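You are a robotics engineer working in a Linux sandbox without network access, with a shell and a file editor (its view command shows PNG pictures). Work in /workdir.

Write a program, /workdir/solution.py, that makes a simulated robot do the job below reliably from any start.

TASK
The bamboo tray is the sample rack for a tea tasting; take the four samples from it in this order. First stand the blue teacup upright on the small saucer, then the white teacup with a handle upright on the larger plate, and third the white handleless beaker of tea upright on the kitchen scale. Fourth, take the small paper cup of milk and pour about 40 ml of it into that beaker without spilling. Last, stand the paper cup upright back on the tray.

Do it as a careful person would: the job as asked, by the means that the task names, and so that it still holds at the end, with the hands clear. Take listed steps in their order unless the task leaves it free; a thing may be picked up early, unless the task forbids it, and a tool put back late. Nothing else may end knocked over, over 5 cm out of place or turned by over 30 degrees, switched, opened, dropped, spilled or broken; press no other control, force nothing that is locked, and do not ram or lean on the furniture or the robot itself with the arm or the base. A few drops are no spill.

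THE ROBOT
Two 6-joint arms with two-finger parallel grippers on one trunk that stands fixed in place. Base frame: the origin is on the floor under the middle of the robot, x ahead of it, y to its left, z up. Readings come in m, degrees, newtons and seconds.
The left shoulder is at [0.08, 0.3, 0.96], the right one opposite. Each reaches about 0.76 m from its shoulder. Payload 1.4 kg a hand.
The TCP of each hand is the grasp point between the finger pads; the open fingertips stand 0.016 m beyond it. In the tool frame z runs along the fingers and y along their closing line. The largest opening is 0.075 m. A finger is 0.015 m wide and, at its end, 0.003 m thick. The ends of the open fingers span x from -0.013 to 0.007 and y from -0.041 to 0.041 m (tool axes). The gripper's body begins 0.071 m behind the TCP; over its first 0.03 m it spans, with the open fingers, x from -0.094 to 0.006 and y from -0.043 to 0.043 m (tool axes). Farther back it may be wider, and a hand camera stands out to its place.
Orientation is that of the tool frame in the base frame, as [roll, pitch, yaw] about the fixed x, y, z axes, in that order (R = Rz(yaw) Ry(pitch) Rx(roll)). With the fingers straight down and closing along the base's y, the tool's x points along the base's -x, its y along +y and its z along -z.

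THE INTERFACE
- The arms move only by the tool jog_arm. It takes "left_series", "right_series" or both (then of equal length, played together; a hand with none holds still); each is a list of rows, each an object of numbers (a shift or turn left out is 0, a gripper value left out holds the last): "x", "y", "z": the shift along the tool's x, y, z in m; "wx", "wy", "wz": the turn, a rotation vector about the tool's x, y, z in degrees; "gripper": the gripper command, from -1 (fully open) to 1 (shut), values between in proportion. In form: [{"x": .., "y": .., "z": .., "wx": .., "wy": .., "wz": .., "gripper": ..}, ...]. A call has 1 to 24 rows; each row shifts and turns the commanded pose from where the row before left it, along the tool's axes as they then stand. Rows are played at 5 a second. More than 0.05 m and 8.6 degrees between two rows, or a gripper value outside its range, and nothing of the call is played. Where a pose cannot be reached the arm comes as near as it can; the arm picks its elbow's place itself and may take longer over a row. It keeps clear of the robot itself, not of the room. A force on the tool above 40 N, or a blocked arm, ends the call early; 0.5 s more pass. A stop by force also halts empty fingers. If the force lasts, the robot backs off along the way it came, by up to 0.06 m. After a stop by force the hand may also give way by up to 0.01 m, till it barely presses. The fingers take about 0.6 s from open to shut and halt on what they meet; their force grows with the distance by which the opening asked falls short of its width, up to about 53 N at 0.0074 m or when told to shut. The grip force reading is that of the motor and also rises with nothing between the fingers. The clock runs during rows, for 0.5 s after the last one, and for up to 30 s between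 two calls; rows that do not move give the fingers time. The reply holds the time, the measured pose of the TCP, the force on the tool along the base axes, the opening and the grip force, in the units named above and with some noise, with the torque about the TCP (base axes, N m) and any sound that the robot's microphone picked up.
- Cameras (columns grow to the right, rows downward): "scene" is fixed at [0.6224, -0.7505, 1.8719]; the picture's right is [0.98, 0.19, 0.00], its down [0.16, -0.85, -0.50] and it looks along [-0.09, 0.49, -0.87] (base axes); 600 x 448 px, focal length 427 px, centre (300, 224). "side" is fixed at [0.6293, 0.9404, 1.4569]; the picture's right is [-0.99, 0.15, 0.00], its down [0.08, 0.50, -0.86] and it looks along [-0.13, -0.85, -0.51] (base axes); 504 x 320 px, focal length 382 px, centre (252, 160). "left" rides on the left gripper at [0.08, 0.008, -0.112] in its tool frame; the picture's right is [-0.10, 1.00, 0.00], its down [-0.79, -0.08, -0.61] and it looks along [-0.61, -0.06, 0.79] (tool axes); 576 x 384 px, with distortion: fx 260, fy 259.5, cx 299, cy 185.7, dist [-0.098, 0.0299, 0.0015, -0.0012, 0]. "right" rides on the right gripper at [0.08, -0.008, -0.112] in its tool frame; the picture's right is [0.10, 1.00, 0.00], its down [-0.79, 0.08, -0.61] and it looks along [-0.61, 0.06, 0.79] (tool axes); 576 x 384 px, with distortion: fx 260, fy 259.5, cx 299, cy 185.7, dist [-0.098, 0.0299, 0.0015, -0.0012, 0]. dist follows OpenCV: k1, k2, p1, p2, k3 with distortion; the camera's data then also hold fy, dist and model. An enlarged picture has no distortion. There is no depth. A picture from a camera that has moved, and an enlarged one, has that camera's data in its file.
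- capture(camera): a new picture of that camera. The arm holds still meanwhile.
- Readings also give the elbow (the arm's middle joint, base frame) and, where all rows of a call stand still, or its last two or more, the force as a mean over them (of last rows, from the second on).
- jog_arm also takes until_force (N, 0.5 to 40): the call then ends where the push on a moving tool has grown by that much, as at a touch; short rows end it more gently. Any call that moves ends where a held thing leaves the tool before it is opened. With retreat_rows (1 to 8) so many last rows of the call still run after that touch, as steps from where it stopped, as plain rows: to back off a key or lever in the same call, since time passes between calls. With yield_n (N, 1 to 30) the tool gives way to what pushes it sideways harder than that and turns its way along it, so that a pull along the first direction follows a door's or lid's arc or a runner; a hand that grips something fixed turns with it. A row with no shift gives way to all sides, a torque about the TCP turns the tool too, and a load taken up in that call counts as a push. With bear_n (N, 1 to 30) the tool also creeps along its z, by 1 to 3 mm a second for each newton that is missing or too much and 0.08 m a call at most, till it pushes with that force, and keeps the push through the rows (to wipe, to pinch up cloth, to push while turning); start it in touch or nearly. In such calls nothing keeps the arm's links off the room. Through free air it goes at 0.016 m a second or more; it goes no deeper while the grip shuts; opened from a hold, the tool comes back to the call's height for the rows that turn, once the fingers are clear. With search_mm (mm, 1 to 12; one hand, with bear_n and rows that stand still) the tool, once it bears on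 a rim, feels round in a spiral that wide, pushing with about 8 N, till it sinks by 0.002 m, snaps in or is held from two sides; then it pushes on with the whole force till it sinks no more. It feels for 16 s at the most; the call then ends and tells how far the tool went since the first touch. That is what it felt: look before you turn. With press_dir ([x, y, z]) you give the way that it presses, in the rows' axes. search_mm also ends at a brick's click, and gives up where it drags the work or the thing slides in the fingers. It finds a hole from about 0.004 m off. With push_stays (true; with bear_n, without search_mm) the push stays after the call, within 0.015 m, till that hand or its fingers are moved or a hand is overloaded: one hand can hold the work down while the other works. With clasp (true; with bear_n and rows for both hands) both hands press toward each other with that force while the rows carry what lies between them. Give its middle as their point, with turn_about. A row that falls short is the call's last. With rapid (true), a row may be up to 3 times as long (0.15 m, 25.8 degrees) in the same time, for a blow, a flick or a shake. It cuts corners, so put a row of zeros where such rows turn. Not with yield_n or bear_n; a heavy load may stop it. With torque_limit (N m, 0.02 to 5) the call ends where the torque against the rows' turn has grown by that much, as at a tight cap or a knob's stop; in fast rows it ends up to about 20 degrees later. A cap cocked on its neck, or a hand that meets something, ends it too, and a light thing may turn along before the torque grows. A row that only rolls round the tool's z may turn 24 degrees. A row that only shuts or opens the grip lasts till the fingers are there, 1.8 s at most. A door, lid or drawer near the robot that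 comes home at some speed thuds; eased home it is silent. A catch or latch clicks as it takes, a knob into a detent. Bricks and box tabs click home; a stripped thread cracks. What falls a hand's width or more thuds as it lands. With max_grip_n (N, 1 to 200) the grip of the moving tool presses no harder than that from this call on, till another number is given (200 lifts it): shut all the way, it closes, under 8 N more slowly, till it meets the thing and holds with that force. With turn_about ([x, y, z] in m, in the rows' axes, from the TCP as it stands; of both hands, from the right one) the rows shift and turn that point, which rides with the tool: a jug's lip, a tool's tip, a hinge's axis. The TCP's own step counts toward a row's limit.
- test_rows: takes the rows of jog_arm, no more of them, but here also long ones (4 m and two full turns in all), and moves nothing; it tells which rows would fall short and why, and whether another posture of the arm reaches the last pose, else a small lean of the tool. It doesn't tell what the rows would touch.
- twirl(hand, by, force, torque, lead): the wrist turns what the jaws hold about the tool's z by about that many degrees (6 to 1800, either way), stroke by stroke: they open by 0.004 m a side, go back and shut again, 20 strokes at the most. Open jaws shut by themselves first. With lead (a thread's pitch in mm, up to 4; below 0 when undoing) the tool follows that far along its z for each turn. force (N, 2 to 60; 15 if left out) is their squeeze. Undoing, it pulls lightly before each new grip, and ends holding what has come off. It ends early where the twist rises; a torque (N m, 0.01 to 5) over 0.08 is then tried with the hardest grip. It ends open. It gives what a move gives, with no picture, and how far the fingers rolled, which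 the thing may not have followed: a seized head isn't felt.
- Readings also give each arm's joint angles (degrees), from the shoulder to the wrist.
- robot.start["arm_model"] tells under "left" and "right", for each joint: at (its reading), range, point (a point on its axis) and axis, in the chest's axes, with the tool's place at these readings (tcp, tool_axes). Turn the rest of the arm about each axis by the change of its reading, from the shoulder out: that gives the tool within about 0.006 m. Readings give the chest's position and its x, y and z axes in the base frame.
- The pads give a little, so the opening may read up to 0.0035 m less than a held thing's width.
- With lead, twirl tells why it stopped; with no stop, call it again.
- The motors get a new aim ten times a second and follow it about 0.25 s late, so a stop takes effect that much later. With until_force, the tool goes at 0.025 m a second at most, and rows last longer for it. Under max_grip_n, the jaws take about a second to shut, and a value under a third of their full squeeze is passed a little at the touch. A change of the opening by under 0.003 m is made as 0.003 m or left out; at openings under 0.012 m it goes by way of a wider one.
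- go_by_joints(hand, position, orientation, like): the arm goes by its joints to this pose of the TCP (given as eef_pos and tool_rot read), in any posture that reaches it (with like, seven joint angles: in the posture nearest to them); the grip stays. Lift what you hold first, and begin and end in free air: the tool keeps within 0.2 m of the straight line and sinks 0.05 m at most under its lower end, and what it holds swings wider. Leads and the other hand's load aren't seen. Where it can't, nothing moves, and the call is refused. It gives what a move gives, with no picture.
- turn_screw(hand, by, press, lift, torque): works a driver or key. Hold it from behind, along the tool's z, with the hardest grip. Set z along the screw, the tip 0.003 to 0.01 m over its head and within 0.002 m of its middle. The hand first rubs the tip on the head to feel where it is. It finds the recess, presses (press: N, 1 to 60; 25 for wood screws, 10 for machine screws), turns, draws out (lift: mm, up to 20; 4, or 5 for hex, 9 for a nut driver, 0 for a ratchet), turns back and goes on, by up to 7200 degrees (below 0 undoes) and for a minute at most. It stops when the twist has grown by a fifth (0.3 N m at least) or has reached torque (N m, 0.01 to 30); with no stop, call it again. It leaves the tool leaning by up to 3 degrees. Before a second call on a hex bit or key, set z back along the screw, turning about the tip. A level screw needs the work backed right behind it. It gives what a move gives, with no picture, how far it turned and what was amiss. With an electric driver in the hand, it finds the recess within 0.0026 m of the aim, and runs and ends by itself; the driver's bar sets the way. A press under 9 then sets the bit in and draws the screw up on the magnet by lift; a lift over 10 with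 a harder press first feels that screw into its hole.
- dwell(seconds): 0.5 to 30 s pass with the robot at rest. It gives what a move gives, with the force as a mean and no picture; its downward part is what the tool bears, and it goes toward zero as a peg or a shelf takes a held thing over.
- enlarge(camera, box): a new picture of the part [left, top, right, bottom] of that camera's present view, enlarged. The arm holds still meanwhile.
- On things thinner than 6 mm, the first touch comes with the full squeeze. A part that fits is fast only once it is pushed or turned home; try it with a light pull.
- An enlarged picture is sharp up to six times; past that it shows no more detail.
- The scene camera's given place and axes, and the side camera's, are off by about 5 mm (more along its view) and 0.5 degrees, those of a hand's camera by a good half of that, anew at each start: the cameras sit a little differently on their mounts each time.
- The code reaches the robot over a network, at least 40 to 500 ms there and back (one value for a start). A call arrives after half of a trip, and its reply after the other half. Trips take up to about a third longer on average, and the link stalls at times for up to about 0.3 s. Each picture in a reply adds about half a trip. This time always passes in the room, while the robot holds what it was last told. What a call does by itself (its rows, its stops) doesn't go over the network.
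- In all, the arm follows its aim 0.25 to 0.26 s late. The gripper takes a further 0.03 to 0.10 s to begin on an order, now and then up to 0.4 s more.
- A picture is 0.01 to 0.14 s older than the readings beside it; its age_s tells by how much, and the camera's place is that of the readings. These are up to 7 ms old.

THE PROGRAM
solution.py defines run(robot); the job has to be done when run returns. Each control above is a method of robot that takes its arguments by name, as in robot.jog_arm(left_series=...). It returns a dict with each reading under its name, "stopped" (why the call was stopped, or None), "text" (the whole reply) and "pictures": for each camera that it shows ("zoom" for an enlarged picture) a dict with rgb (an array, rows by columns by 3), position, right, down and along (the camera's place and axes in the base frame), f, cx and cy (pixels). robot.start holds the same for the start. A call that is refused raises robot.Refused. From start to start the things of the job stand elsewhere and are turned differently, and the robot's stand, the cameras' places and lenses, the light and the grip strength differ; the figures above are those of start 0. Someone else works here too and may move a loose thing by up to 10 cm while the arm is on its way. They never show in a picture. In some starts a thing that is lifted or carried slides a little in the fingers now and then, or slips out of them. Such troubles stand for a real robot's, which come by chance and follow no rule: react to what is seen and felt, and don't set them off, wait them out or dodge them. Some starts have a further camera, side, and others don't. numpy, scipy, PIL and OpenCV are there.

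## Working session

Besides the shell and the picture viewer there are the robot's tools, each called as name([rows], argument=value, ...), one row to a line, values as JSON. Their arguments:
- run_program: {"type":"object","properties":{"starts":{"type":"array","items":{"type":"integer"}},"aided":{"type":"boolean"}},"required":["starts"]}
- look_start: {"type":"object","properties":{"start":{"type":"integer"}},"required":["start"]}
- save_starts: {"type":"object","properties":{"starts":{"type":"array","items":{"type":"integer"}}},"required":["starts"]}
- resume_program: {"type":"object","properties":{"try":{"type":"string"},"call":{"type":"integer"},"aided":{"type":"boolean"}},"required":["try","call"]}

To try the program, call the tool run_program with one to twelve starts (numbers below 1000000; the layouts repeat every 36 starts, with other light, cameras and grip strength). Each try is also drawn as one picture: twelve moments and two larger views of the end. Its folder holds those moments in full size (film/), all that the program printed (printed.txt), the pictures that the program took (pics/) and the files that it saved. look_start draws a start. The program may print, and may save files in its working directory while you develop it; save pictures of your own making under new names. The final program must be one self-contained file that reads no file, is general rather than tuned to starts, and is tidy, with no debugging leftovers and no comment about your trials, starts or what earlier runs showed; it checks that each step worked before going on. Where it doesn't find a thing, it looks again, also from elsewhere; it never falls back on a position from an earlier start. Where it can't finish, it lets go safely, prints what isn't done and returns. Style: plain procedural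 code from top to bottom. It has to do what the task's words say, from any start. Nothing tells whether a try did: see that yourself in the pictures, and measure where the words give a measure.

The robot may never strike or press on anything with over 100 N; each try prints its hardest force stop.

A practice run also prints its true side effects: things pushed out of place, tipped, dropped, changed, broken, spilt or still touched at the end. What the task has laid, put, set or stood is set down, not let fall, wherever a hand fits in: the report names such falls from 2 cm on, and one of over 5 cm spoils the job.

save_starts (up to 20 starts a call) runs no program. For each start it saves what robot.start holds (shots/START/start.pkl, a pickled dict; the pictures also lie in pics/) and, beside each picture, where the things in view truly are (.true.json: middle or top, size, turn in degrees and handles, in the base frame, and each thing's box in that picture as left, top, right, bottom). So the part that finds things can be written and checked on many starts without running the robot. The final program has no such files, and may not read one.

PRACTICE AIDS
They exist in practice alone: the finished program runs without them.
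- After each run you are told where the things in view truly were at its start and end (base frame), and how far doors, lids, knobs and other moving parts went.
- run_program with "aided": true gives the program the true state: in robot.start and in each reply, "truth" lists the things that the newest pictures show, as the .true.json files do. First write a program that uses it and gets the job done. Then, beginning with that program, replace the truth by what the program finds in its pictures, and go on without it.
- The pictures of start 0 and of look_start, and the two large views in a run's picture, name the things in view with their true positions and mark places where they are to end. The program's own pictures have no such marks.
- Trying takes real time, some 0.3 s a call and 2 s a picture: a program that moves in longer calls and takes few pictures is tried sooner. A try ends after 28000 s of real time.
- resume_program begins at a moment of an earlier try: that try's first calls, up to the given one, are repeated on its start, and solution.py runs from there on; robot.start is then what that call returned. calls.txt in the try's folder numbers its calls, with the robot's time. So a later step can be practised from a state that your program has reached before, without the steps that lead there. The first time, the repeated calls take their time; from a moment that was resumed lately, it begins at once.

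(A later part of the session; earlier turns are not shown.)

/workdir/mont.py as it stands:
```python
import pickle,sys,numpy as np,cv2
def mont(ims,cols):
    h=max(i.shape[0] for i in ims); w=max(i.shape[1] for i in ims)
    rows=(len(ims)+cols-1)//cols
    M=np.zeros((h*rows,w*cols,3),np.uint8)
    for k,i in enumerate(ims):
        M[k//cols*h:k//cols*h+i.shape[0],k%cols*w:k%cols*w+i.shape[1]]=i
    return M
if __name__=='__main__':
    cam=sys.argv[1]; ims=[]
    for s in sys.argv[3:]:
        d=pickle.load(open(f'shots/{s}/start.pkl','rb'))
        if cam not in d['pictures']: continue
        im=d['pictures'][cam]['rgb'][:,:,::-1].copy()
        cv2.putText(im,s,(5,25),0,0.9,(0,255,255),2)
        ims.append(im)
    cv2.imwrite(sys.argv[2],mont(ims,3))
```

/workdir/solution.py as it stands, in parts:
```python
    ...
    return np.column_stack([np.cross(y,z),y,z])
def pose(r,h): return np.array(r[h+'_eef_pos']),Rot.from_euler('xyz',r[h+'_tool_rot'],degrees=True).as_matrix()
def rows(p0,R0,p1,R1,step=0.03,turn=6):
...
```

View /workdir/v/a.png

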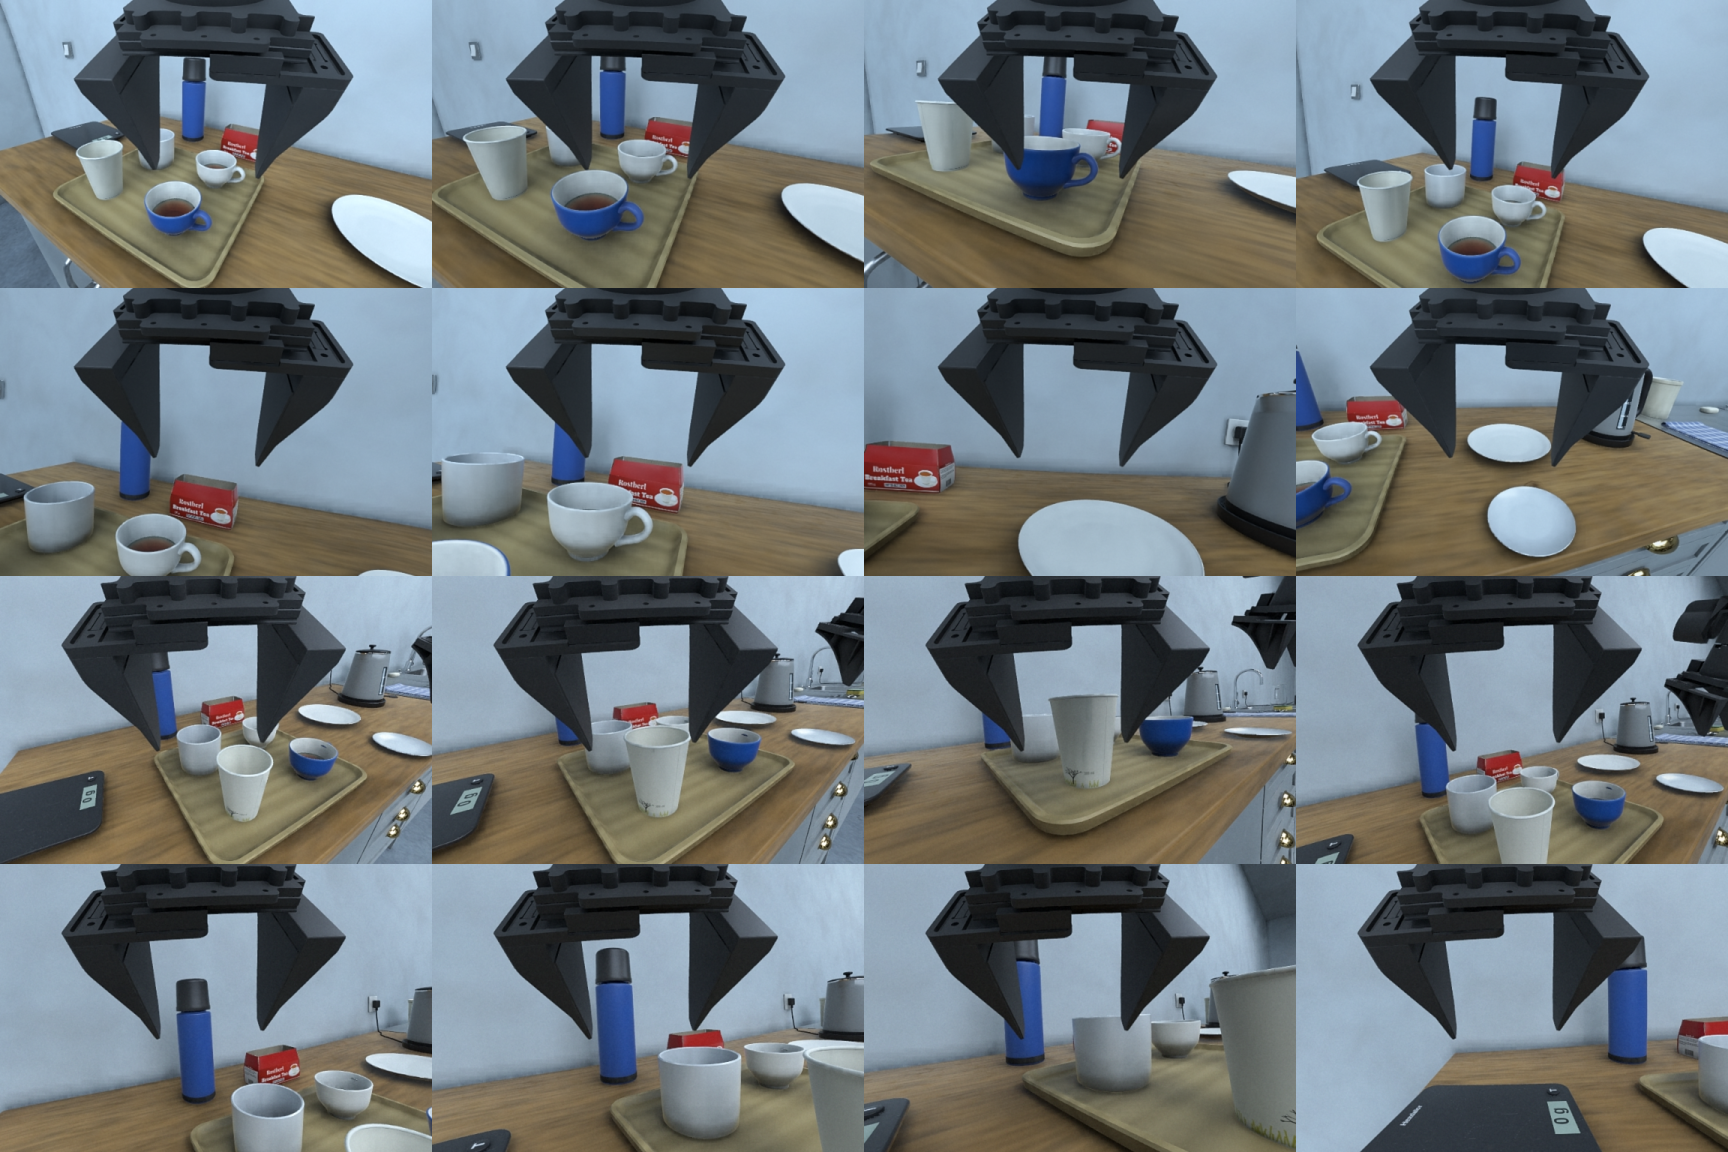

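View /workdir/v/b.png

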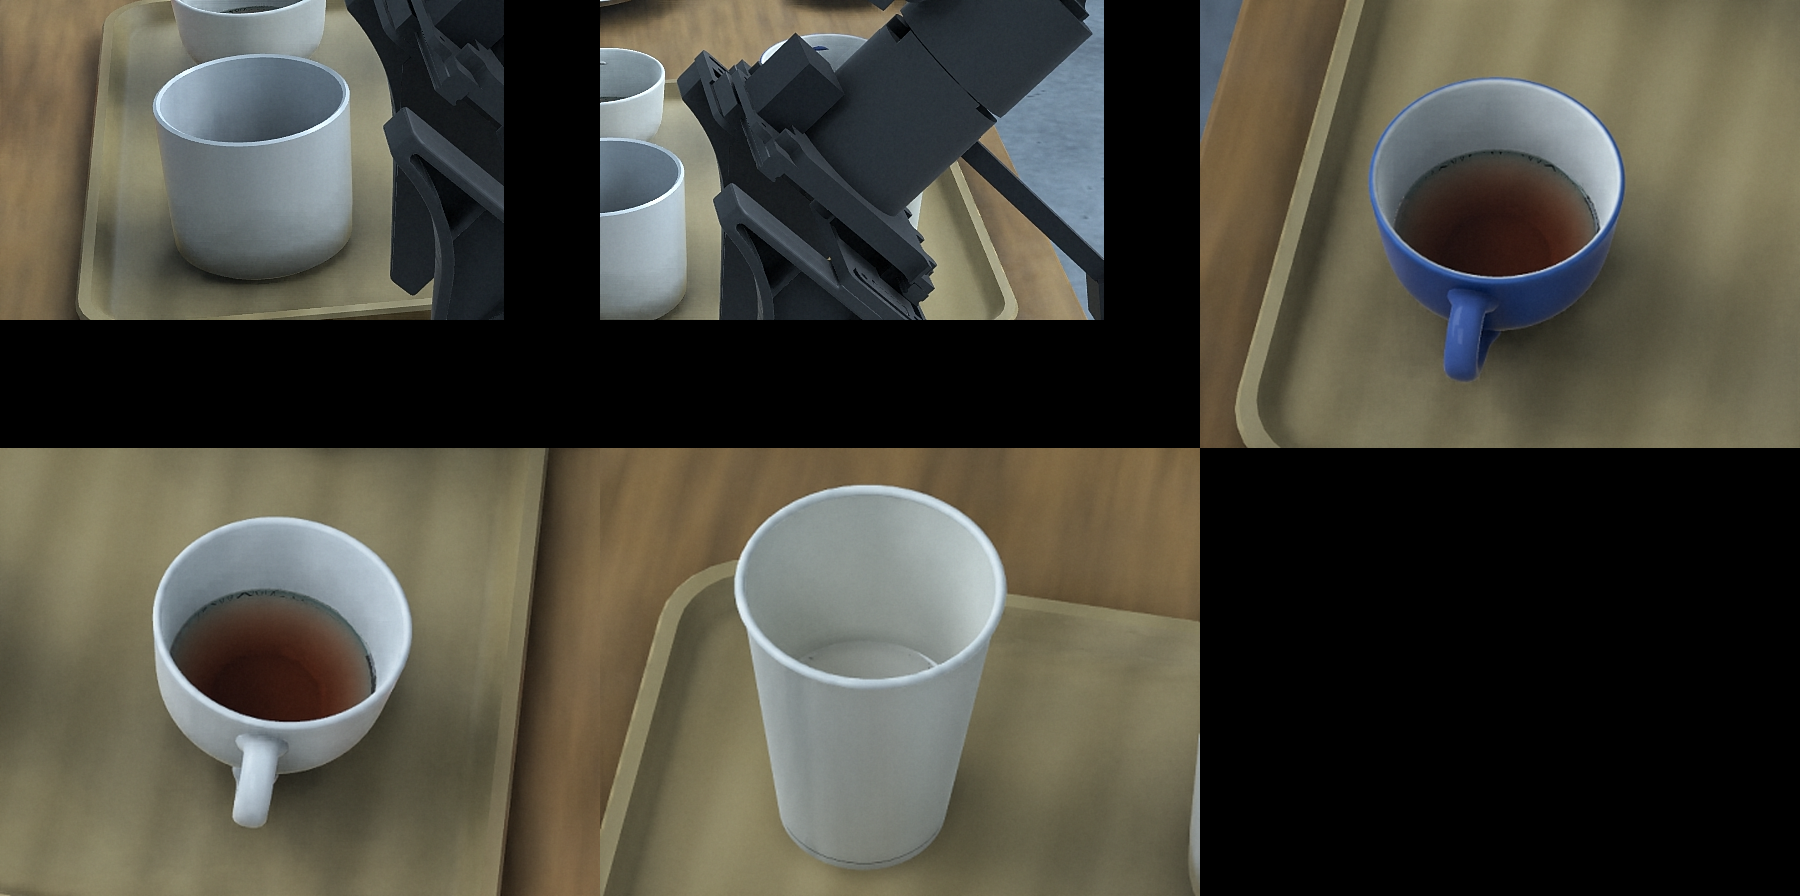

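```bash
cd /workdir
cat > calib.py <<'E'
import numpy as np, cv2, pickle
from scipy.spatial.transform import Rotation as Rot
from scipy.optimize import least_squares
from scipy.ndimage import map_coordinates
def project(pic,P):
    d=P-pic['position']; z=np.maximum(d@pic['along'],1e-3); x=d@pic['right']/z; y=d@pic['down']/z
    if 'dist' in pic:
        k1,k2,p1,p2,_=pic['dist']; r=x*x+y*y; g=1+k1*r+k2*r*r
        x,y=x*g+2*p1*x*y+p2*(r+2*x*x),y*g+p1*(r+2*y*y)+2*p2*x*y
    return np.stack([pic['cx']-.5+pic['f']*x,pic['cy']-.5+pic.get('fy',pic['f'])*y],-1)
def moved(pic,v):
    q=dict(pic); R=Rot.from_rotvec(v[3:]).as_matrix()
    q['position']=pic['position']+v[:3]
    for k in('right','down','along'): q[k]=R@pic[k]
    return q
SH={'teacup':[(.021,0),(.022,.004),(.030,.011),(.037,.021),(.041,.034),(.0425,.048),(.043,.061)],
'beaker':[(.040,0),(.045,.003),(.0465,.009),(.0465,.04),(.0465,.0775)],
'paper':[(.0262,0),(.0315,.047),(.0368,.094),(.039,.0965)],
'saucer':[(.061,.0155)],'plate':[(.099,.0195)]}
def outline(prof,c,eye):
    prof=np.array(prof); d=eye-c; dp=np.hypot(*d[:2]); a0=np.arctan2(d[1],d[0]); P=[];T=[]
    def ring(r,h,a):
        e=np.stack([np.cos(a),np.sin(a),0*a],-1); P.append(c+r*e+[0,0,h]); T.append(np.stack([-np.sin(a),np.cos(a),0*a],-1))
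    ring(*prof[-1],a0+(np.linspace(1.4,2*np.pi-1.4,30) if len(prof)>1 else np.linspace(0,2*np.pi,50)))
    for (r0,h0),(r1,h1) in zip(prof[:-1],prof[1:]):
        if h1-h0<.0028: continue
        s=(r1-r0)/(h1-h0); co=(r0+s*(d[2]-h0))/dp
        if abs(co)>.95: continue
        for sg in(-1,1):
            a=a0+sg*np.arccos(co); e=np.array([np.cos(a),np.sin(a),0]); n=max(1,int((h1-h0)/.005)); t=(np.arange(n)+.5)/n
            P.append(c+(r0+t*(r1-r0))[:,None]*e+(h0+t*(h1-h0))[:,None]*[0,0,1]); T.append(np.tile(e*s+[0,0,1],(n,1)))
    if len(prof)>1 and prof[1][0]-prof[0][0]>0.0049 and prof[1][1]>.02: ring(*prof[0],a0+np.linspace(-1.1,1.1,12))
    return np.vstack(P),np.vstack(T)
def scene(truth):
    o=[]
    for t in truth:
        k={'teacup':'teacup','china beaker':'beaker','small paper cup':'paper','saucer':'saucer','side plate':'plate'}.get(t['name'])
        if k:o.append((k,np.array(t['centre'][:2]+[t['foot_top_z'][0]])))
    return o
def pts(objs,pic):
    L=[outline(SH[k],c,pic['position']) for k,c in objs]
    return np.vstack([l[0] for l in L]),np.vstack([l[1] for l in L])
def edges(pic,lab,P,T,reach):
    u=project(pic,P); t=project(pic,P+T*1e-4)-u; n=t[:,::-1]*[1,-1]/np.linalg.norm(t,axis=1)[:,None]
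    s=np.arange(-reach,reach+.01,.5); q=u[:,None]+s[None,:,None]*n[:,None]
    v=np.stack([map_coordinates(lab[...,i],[q[...,1],q[...,0]],order=1,mode='nearest') for i in range(3)],-1)
    g=np.linalg.norm(v[:,2:]-v[:,:-2],axis=-1)*np.exp(-(s[1:-1]/reach)**2)
    i=g.argmax(1); H,W=lab.shape[:2]
    ok=(g.max(1)>3)&(u[:,0]>2)&(u[:,0]<W-3)&(u[:,1]>2)&(u[:,1]<H-3)&(v[...,0].min(1)>45)&((P-pic['position'])@pic['along']>.05)
    return u+s[1:-1][i][:,None]*n,n,ok
def fitcam(pic,objs):
    lab=cv2.GaussianBlur(cv2.cvtColor(pic['rgb'],cv2.COLOR_RGB2LAB).astype(np.float32),(0,0),.8)*[1,2,2]
    gx=cv2.Sobel(lab,-1,1,0)/8;gy=cv2.Sobel(lab,-1,0,1)/8
    P,T=pts(objs,pic); best=(-1,None); H,W=lab.shape[:2]
    gx=cv2.GaussianBlur(gx,(0,0),1.5);gy=cv2.GaussianBlur(gy,(0,0),1.5)
    u0=project(pic,P); t=project(pic,P+T*1e-4)-u0; n=t[:,::-1]*[1,-1]/np.linalg.norm(t,axis=1)[:,None]
    hand='dist' in pic; g=np.radians(np.arange(-7,7.1,.7) if hand else np.arange(-1.2,1.21,.06))
    for a in g:
      for b in g:
        for c in (np.radians([-6,-4,-2,0,2,4,6]) if hand else [0]):
          v=np.r_[0,0,0,a*pic['right']+b*pic['down']+c*pic['along']]
          u=project(moved(pic,v),P).round().astype(int); ok=(u[:,0]>=0)&(u[:,0]<W)&(u[:,1]>=0)&(u[:,1]<H); u=u[ok]
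          sc=np.minimum(np.linalg.norm(gx[u[:,1],u[:,0]]*n[ok,:1]+gy[u[:,1],u[:,0]]*n[ok,1:],axis=1),8).sum()
          if sc>best[0]:best=(sc,v)
    v=best[1]
    for reach in(10,8,6,5,4,3,3,2.5):
        q=moved(pic,v);P,T=pts(objs,q); e,n,ok=edges(q,lab,P,T,reach)
        f=lambda v:np.r_[((project(moved(pic,v),P[ok])-e[ok])*n[ok]).sum(1),v[:3]/.03]
        s=least_squares(f,v,loss='cauchy',f_scale=reach/5,x_scale=.01); v=s.x
    return v,ok.sum(),np.median(abs(s.fun))
def draw(pic,objs,k=1):
    im=cv2.resize(pic['rgb'][:,:,::-1],None,fx=k,fy=k,interpolation=cv2.INTER_CUBIC)
    P,T=pts(objs,pic)
    for u in (project(pic,P[(P-pic['position'])@pic['along']>.05])+.5)*k-.5:
        if abs(u).max()<5000: cv2.circle(im,tuple((u*16).astype(int)),16,(0,0,255),-1,cv2.LINE_AA,4)
    return im[::-1,::-1].copy() if 'dist' in pic else im
if __name__=='__main__':
    import json
    from mont import mont
    objs=scene(json.load(open('shots/0/pics/000_scene.true.json'))['things'])
    L=pickle.load(open('runs/003_start0/log.pkl','rb')); ims=[];out=[]
    for h,r,pic in L[:16]:
        v,n,res=fitcam(pic,objs); q=moved(pic,v)
        tcp=np.array(r[h+'_eef_pos']); tt=q['position']+Rot.from_rotvec(v[3:]).apply(tcp-pic['position'])
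        print(h,tcp,'cam',(v[:3]*1000).round(1),'rot',np.degrees(v[3:]).round(1),'tcp',((tt-tcp)*1000).round(1),n,round(res,2))
        ims.append(draw(q,objs,1.5)); out.append(q)
    pickle.dump(out,open('v/cams.pkl','wb'))
    cv2.imwrite('v/a.png',mont([ims[i] for i in(1,2,5,9,10,13)],2))
E
time python3 calib.py
```

```text
right [ 0.4209 -0.2011  1.1224] cam [  9.1 -22.2  -4.5] rot [-0.7  3.   0.9] tcp [  5.2 -21.3 -11. ] 218 0.49
right [ 0.4613 -0.1809  1.06  ] cam [  9.7 -17.8  -3. ] rot [-1.3  3.4  0.8] tcp [  6.1 -17.4 -11.2] 195 0.54
right [ 0.433  -0.1693  0.9994] cam [4.1 0.2 0.4] rot [-2.1  3.7 -1.3] tcp [ 3.6 -3.6 -9.5] 161 0.47
right [ 0.4286 -0.1699  1.1172] cam [  8.7 -22.3  -5.6] rot [-1.   3.2  1.1] tcp [  6.2 -20.4 -13.5] 224 0.5
right [ 0.5793 -0.197   1.123 ] cam [  8.1 -22.6 -10.6] rot [0.3 3.4 1.6] tcp [  6.2 -18.9 -18. ] 108 0.45
right [ 0.6012 -0.1703  1.056 ] cam [  9.  -19.9  -7.9] rot [-0.4  4.1  1.3] tcp [  7.7 -17.  -17.4] 118 0.5
right [ 0.5979 -0.3982  1.0591] cam [ 1.1 -0.4 -6.2] rot [0.5 3.4 0.6] tcp [  0.6   1.1 -14.3] 33 0.0
right [ 0.3834 -0.3497  1.0806] cam [5.7 2.4 0.9] rot [-0.6  3.7 -0.7] tcp [ 1.4  0.3 -6.4] 146 0.05
left [0.423 0.152 1.121] cam [-2.   3.1  0.2] rot [0.2 2.3 1. ] tcp [-3.3  5.2 -4.5] 291 0.48
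left [0.4308 0.1224 1.0585] cam [ 7.1  4.  -4.7] rot [0.1 2.6 0.2] tcp [ 5.6  4.4 -9.9] 268 0.5
left [0.4294 0.1196 0.9983] cam [14.8  1.6 -5.4] rot [-0.1  3.8 -1.1] tcp [ 12.3  -0.6 -12.8] 184 0.49
left [0.4303 0.1208 1.1202] cam [-4.7  1.5 -2.3] rot [0.3 2.4 0.6] tcp [-4.4  2.8 -7.5] 280 0.45
left [0.5774 0.168  1.1245] cam [ 0.6  6.1 -6.1] rot [-0.4  1.7 -0.7] tcp [-0.4  4.5 -9.4] 153 0.49
left [0.6001 0.1583 1.0542] cam [ 1.   6.5 -6.3] rot [-0.3  2.5 -0.5] tcp [  0.3   5.4 -11.1] 156 0.46
left [0.5981 0.1571 1.0043] cam [ 0.7 -1.8 -7. ] rot [-1.1  2.8 -7.7] tcp [-11.5 -15.6 -10.4] 89 0.22
left [0.5819 0.3452 1.0572] cam [  3.9  -5.6 -72. ] rot [-9.4  0.2 -2.4] tcp [  3.8 -13.  -72.3] 25 0.32
real	0m10.089s
user	0m9.740s
sys	0m0.352s
```

View /workdir/v/a.png

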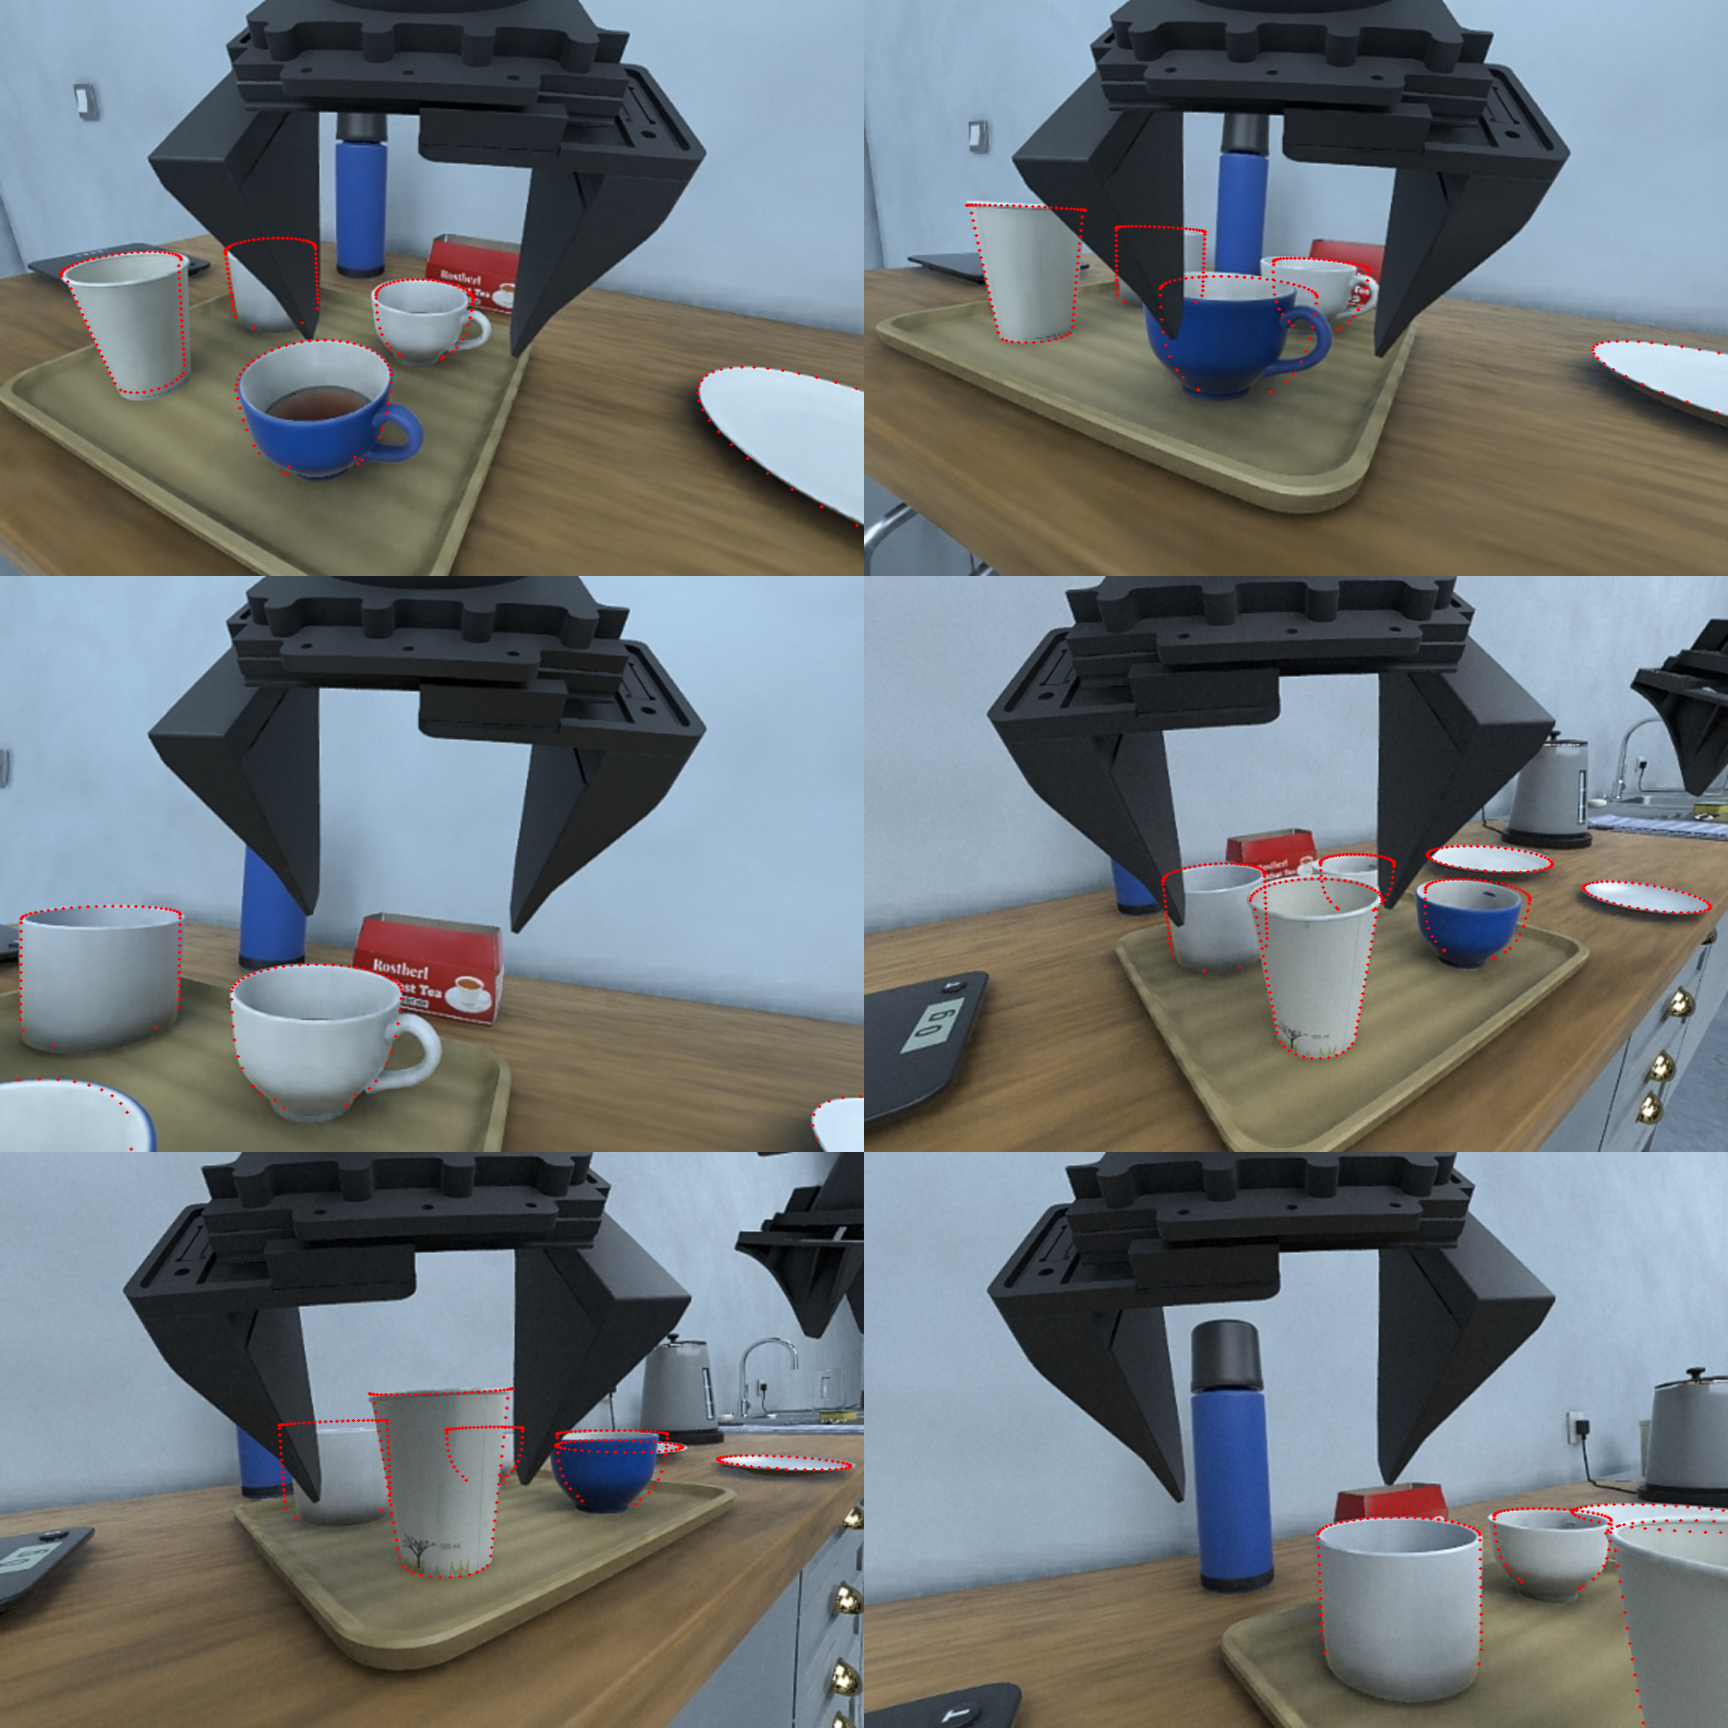

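```bash
cd /workdir; python3 - <<'E'
s=open('calib.py').read()
s=s.replace("""        if k:o.append((k,np.array(t['centre'][:2]+[t['foot_top_z'][0]])))""","""        if not k: continue
        c=np.array(t['centre'][:2]+[t['foot_top_z'][0]])
        if k=='teacup': a=np.radians(t['yaw']); c[:2]-=.013*np.array([np.cos(a),np.sin(a)])
        o.append((k,c))""")
s=s.replace("'teacup':[(.021,0),(.022,.004),(.030,.011),(.037,.021),(.041,.034),(.0425,.048),(.043,.061)]","'teacup':[(.020,0),(.021,.005),(.027,.009),(.033,.015),(.0375,.022),(.0405,.030),(.042,.039),(.0428,.05),(.043,.061)]")
open('calib.py','w').write(s)
E
cat > prof.py <<'E'
from calib import *
import json
objs=scene(json.load(open('shots/0/pics/000_scene.true.json'))['things'])
L=pickle.load(open('runs/003_start0/log.pkl','rb'))
use=[0,1,2,3,4,5,7,8,9,10,11,12,13]
V={};labs={}
for i in use:
    h,r,pic=L[i]; V[i]=fitcam(pic,objs)[0]
    labs[i]=cv2.GaussianBlur(cv2.cvtColor(pic['rgb'],cv2.COLOR_RGB2LAB).astype(np.float32),(0,0),.8)*[1,2,2]
    v=V[i];tcp=np.array(r[h+'_eef_pos']); tt=pic['position']+v[:3]+Rot.from_rotvec(v[3:]).apply(tcp-pic['position'])
    print(h,tcp,'cam',(v[:3]*1000).round(1),'rot',np.degrees(v[3:]).round(1),'tcp',((tt-tcp)*1000).round(1))
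# residual by height, in mm
import collections
D=collections.defaultdict(list)
for i in use:
    q=moved(L[i][2],V[i])
    for j,(k,c) in enumerate(objs):
        P,T=outline(SH[k],c,q['position']); e,n,ok=edges(q,labs[i],P,T,3)
        u=project(q,P); rad=P-c; rad[:,2]=0; rad/=np.linalg.norm(rad,axis=1)[:,None]
        g=((project(q,P+rad*1e-3)-u)*n).sum(1); gz=((project(q,P+[0,0,1e-3])-u)*n).sum(1); d=((e-u)*n).sum(1)
        for a,b,bz,hh,o in zip(d,g,gz,P[:,2]-c[2],ok):
            if o and np.hypot(b,bz)>.6: D[k,round(hh,4)].append((a,b,bz))
for k in sorted(D):
    a=np.array(D[k])
    if len(a)>60:
        s=least_squares(lambda x:a[:,1:]@x-a[:,0],[0,0],loss='cauchy',f_scale=.5).x; print(k,len(a),'dr,dz',s.round(2))
    elif len(a)>4: print(k,len(a),np.median(a[:,0]/a[:,1]).round(2),end='; ')
E
python3 prof.py
```

```text
right [ 0.4209 -0.2011  1.1224] cam [2.4 4.2 1.3] rot [-2.3  3.2 -1.5] tcp [ 0.6 -0.9 -7.1]
right [ 0.4613 -0.1809  1.06  ] cam [3.9 3.5 0.6] rot [-2.4  3.5 -1.3] tcp [ 2.  -1.3 -8.7]
right [ 0.433  -0.1693  0.9994] cam [ 3.4  2.6 -0.3] rot [-2.1  3.5 -1.6] tcp [ 3.3 -1.8 -9.9]
right [ 0.4286 -0.1699  1.1172] cam [ 1.9  3.5 -3.8] rot [-2.1  3.  -1.5] tcp [  2.   -0.7 -12.2]
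right [ 0.5793 -0.197   1.123 ] cam [-0.2  2.9 -6.1] rot [-1.2  3.2 -1.1] tcp [ -0.1   0.3 -14.4]
right [ 0.6012 -0.1703  1.056 ] cam [ 2.1 -0.6 -5.6] rot [-1.4  3.8 -1.1] tcp [  2.7  -3.2 -15.2]
right [ 0.3834 -0.3497  1.0806] cam [4.3 0.6 1.9] rot [-0.3  3.6 -0.4] tcp [ 0.3 -0.5 -5.5]
left [0.423 0.152 1.121] cam [ 6.   5.2 -7.9] rot [-0.3  2.   0.4] tcp [  4.4   5.6 -11.5]
left [0.4308 0.1224 1.0585] cam [ 8.3  3.2 -6.7] rot [-0.   2.6  0.1] tcp [  6.8   3.4 -11.6]
left [0.4294 0.1196 0.9983] cam [14.2  0.2 -5.7] rot [-0.   3.7 -0.8] tcp [ 12.2  -1.4 -13. ]
left [0.4303 0.1208 1.1202] cam [ 5.7  3.7 -6.6] rot [ 0.1  2.3 -0.2] tcp [  5.    3.3 -11.4]
left [0.5774 0.168  1.1245] cam [ 0.2  1.4 -8.4] rot [-0.2  1.4 -0. ] tcp [ -0.    1.3 -11.2]
left [0.6001 0.1583 1.0542] cam [-0.5  2.9 -6. ] rot [-0.1  2.4  0.3] tcp [ -0.2   3.6 -11. ]
('beaker', np.float64(0.0015)) 11 0.98; ('beaker', np.float64(0.006)) 13 -1.16; ('beaker', np.float64(0.0116)) 16 -1.62; ('beaker', np.float64(0.0168)) 16 -1.58; ('beaker', np.float64(0.0219)) 16 -1.42; ('beaker', np.float64(0.0271)) 16 -0.99; ('beaker', np.float64(0.0322)) 17 -0.83; ('beaker', np.float64(0.0374)) 19 -0.79; ('beaker', np.float64(0.0427)) 16 -0.8; ('beaker', np.float64(0.048)) 13 -0.51; ('beaker', np.float64(0.0534)) 15 0.0; ('beaker', np.float64(0.0587)) 15 0.0; ('beaker', np.float64(0.0641)) 14 0.0; ('beaker', np.float64(0.0695)) 16 0.0; ('beaker', np.float64(0.0748)) 15 0.0; ('beaker', np.float64(0.0775)) 192 dr,dz [-0.25 -0.14]
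('paper', np.float64(0.0)) 84 dr,dz [0.63 0.07]
('paper', np.float64(0.0026)) 14 0.0; ('paper', np.float64(0.0078)) 14 0.49; ('paper', np.float64(0.0131)) 14 0.48; ('paper', np.float64(0.0183)) 16 0.44; ('paper', np.float64(0.0235)) 16 0.45; ('paper', np.float64(0.0287)) 16 0.6; ('paper', np.float64(0.0339)) 15 0.65; ('paper', np.float64(0.0392)) 17 0.51; ('paper', np.float64(0.0444)) 16 0.52; ('paper', np.float64(0.0496)) 17 0.53; ('paper', np.float64(0.0548)) 17 0.53; ('paper', np.float64(0.0601)) 17 0.63; ('paper', np.float64(0.0653)) 17 0.62; ('paper', np.float64(0.0705)) 17 0.62; ('paper', np.float64(0.0757)) 15 0.51; ('paper', np.float64(0.0809)) 15 0.43; ('paper', np.float64(0.0862)) 16 0.72; ('paper', np.float64(0.0914)) 17 0.98; ('paper', np.float64(0.0965)) 251 dr,dz [0.49 0.11]
('plate', np.float64(0.0195)) 98 dr,dz [ 0.31 -0.08]
('saucer', np.float64(0.0155)) 88 dr,dz [ 0.17 -0.25]
('teacup', np.float64(0.0025)) 21 1.33; ('teacup', np.float64(0.007)) 10 -2.49; ('teacup', np.float64(0.012)) 23 0.0; ('teacup', np.float64(0.0185)) 32 -0.65; ('teacup', np.float64(0.026)) 35 -0.35; ('teacup', np.float64(0.0345)) 34 -0.65; ('teacup', np.float64(0.0417)) 34 -0.54; ('teacup', np.float64(0.0473)) 35 -0.42; ('teacup', np.float64(0.0527)) 34 0.0; ('teacup', np.float64(0.0583)) 33 0.0; ('teacup', np.float64(0.061)) 488 dr,dz [-0.01  0.08]
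```

```bash
cd /workdir
cat > tips.py <<'E'
import pickle,numpy as np,cv2,sys
from mont import mont
ims=[]
for s in range(12):
    d=pickle.load(open(f'shots/{s}/start.pkl','rb'))
    im=d['pictures']['left']['rgb'][125:205,200:400,::-1]
    ims.append(cv2.resize(im,None,fx=2.5,fy=2.5,interpolation=cv2.INTER_CUBIC))
cv2.imwrite('v/a.png',mont(ims,3))
d=pickle.load(open('shots/0/start.pkl','rb'))
from scipy.spatial.transform import Rotation as Rot
for s in range(6):
  d=pickle.load(open(f'shots/{s}/start.pkl','rb'))
  for h in('left','right'):
    R=Rot.from_euler('xyz',d[h+'_tool_rot'],degrees=True).as_matrix();p=d['pictures'][h]
    print(s,h,(R.T@(p['position']-d[h+'_eef_pos'])).round(4),(R.T@p['along']).round(3),p['f'],p['cx'],p['cy'],p['dist'])
E
python3 tips.py
```

```text
0 left [ 0.0801  0.0077 -0.1108] [-0.609 -0.06   0.791] 260.0 299.0 185.7 [-0.098   0.0299  0.0015 -0.0012  0.    ]
0 right [ 0.0801 -0.0077 -0.1104] [-0.609  0.061  0.791] 260.0 299.0 185.7 [-0.098   0.0299  0.0015 -0.0012  0.    ]
1 left [ 0.0804  0.0075 -0.1103] [-0.61  -0.059  0.79 ] 260.0 299.0 185.7 [-0.098   0.0299  0.0015 -0.0012  0.    ]
1 right [ 0.0802 -0.0075 -0.1098] [-0.609  0.059  0.791] 260.0 299.0 185.7 [-0.098   0.0299  0.0015 -0.0012  0.    ]
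2 left [ 0.08    0.0084 -0.1107] [-0.61 -0.06  0.79] 260.0 299.0 185.7 [-0.098   0.0299  0.0015 -0.0012  0.    ]
2 right [ 0.0796 -0.0074 -0.1103] [-0.61  0.06  0.79] 260.0 299.0 185.7 [-0.098   0.0299  0.0015 -0.0012  0.    ]
3 left [ 0.0811  0.0082 -0.1099] [-0.609 -0.059  0.791] 260.0 299.0 185.7 [-0.098   0.0299  0.0015 -0.0012  0.    ]
3 right [ 0.0798 -0.0073 -0.1103] [-0.608  0.059  0.792] 260.0 299.0 185.7 [-0.098   0.0299  0.0015 -0.0012  0.    ]
4 left [ 0.0795  0.0077 -0.1106] [-0.608 -0.06   0.791] 260.0 299.0 185.7 [-0.098   0.0299  0.0015 -0.0012  0.    ]
4 right [ 0.0802 -0.008  -0.1103] [-0.609  0.059  0.791] 260.0 299.0 185.7 [-0.098   0.0299  0.0015 -0.0012  0.    ]
5 left [ 0.08    0.0079 -0.1105] [-0.608 -0.061  0.791] 260.0 299.0 185.7 [-0.098   0.0299  0.0015 -0.0012  0.    ]
5 right [ 0.0801 -0.0081 -0.1103] [-0.609  0.06   0.791] 260.0 299.0 185.7 [-0.098   0.0299  0.0015 -0.0012  0.    ]
```

View /workdir/v/a.png

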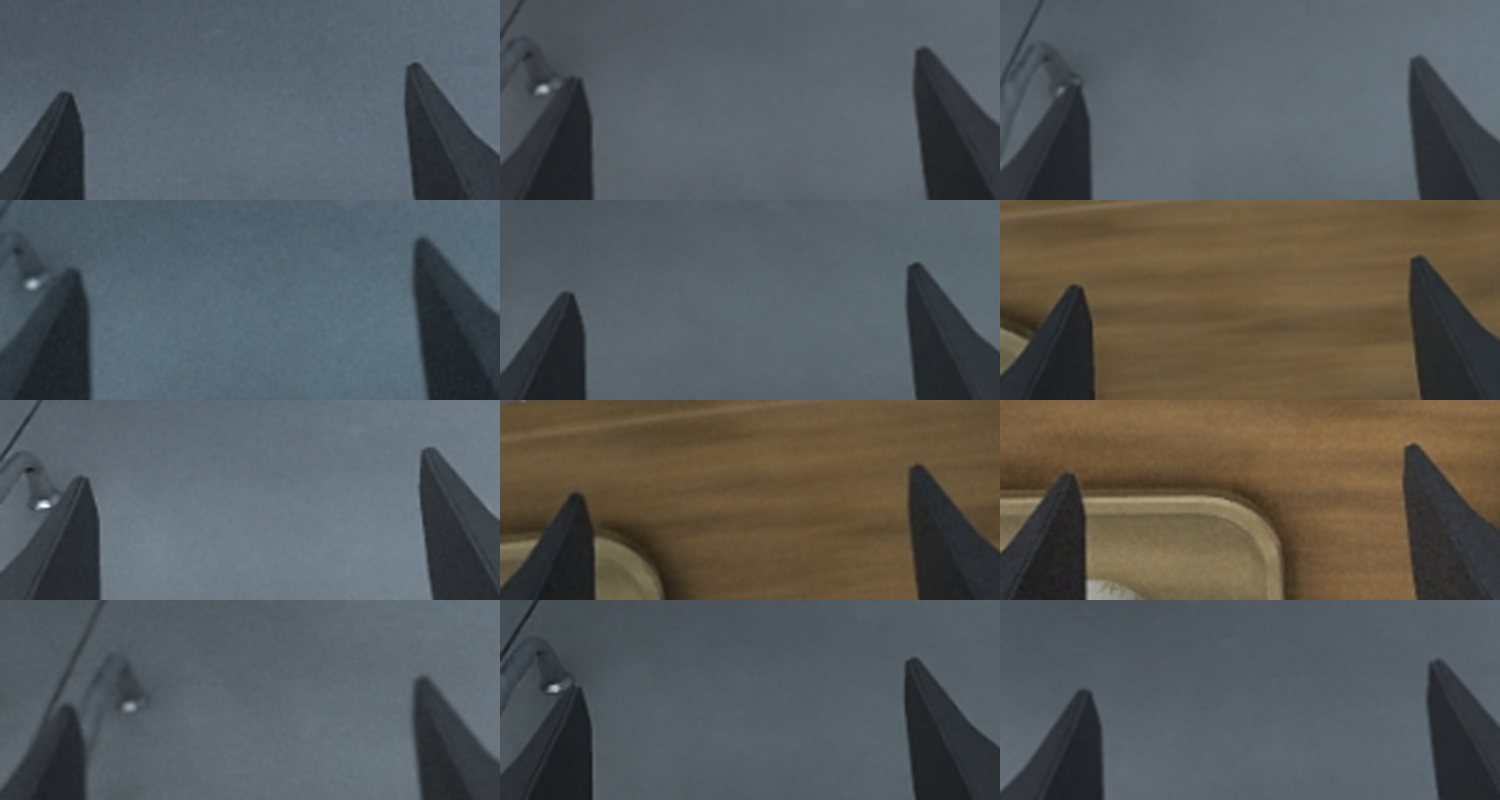

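```bash
cd /workdir; cat > tips.py <<'E'
import pickle,numpy as np,cv2,sys
from scipy.spatial.transform import Rotation as Rot
from calib import project
def ray(pic,u):
    K=np.array([[pic['f'],0,pic['cx']-.5],[0,pic.get('fy',pic['f']),pic['cy']-.5],[0,0,1]])
    x=cv2.undistortPoints(np.array(u,float).reshape(-1,1,2),K,np.array(pic.get('dist',np.zeros(5)),float)).reshape(-1,2)
    return pic['along']+x[:,:1]*pic['right']+x[:,1:]*pic['down']
A={'left':[],'right':[]}
for s in range(20):
  d=pickle.load(open(f'shots/{s}/start.pkl','rb'))
  for h in('left','right'):
    R=Rot.from_euler('xyz',d[h+'_tool_rot'],degrees=True).as_matrix();p=d['pictures'][h];tcp=np.array(d[h+'_eef_pos'])
    U=[]
    for sg in(-1,1):
        u=project(p,tcp+R@[.006,sg*.039,.016]); x,y=u.round().astype(int)
        w=cv2.resize(p['rgb'][y-14:y+20,x-16:x+16].max(2).astype(np.float32),None,fx=4,fy=4,interpolation=cv2.INTER_CUBIC)
        w=cv2.GaussianBlur(w,(0,0),2)
        m=w<(np.percentile(w,5)*.4+np.percentile(w,60)*.6)
        n,l,st,_=cv2.connectedComponentsWithStats(m.astype(np.uint8)); k=np.bincount(l[-1][l[-1]>0]).argmax()
        yy,xx=np.nonzero(l==k); t=yy<yy.min()+8
        U.append([x-16+(xx[t].mean()+.5)/4-.5,y-14+yy.min()/4-.5])
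    D=ray(p,U)@R; c=R.T@(p['position']-tcp)
    P=c+D*((.016-c[2])/D[:,2])[:,None]
    A[h].append(P.ravel()*1000)
for h in A: a=np.array(A[h]);print(h,np.median(a,0).round(1),a.std(0).round(1), np.median(a[:,4]-a[:,1]))
E
python3 tips.py
```

```text
left [  6.6 -39.3  16.    6.   39.7  16. ] [3.6 2.5 0.  3.1 2.2 0. ] 78.96258864564236
right [  7.5 -38.9  16.    7.3  38.7  16. ] [3.2 3.9 0.  3.  1.6 0. ] 78.3420432147995
```

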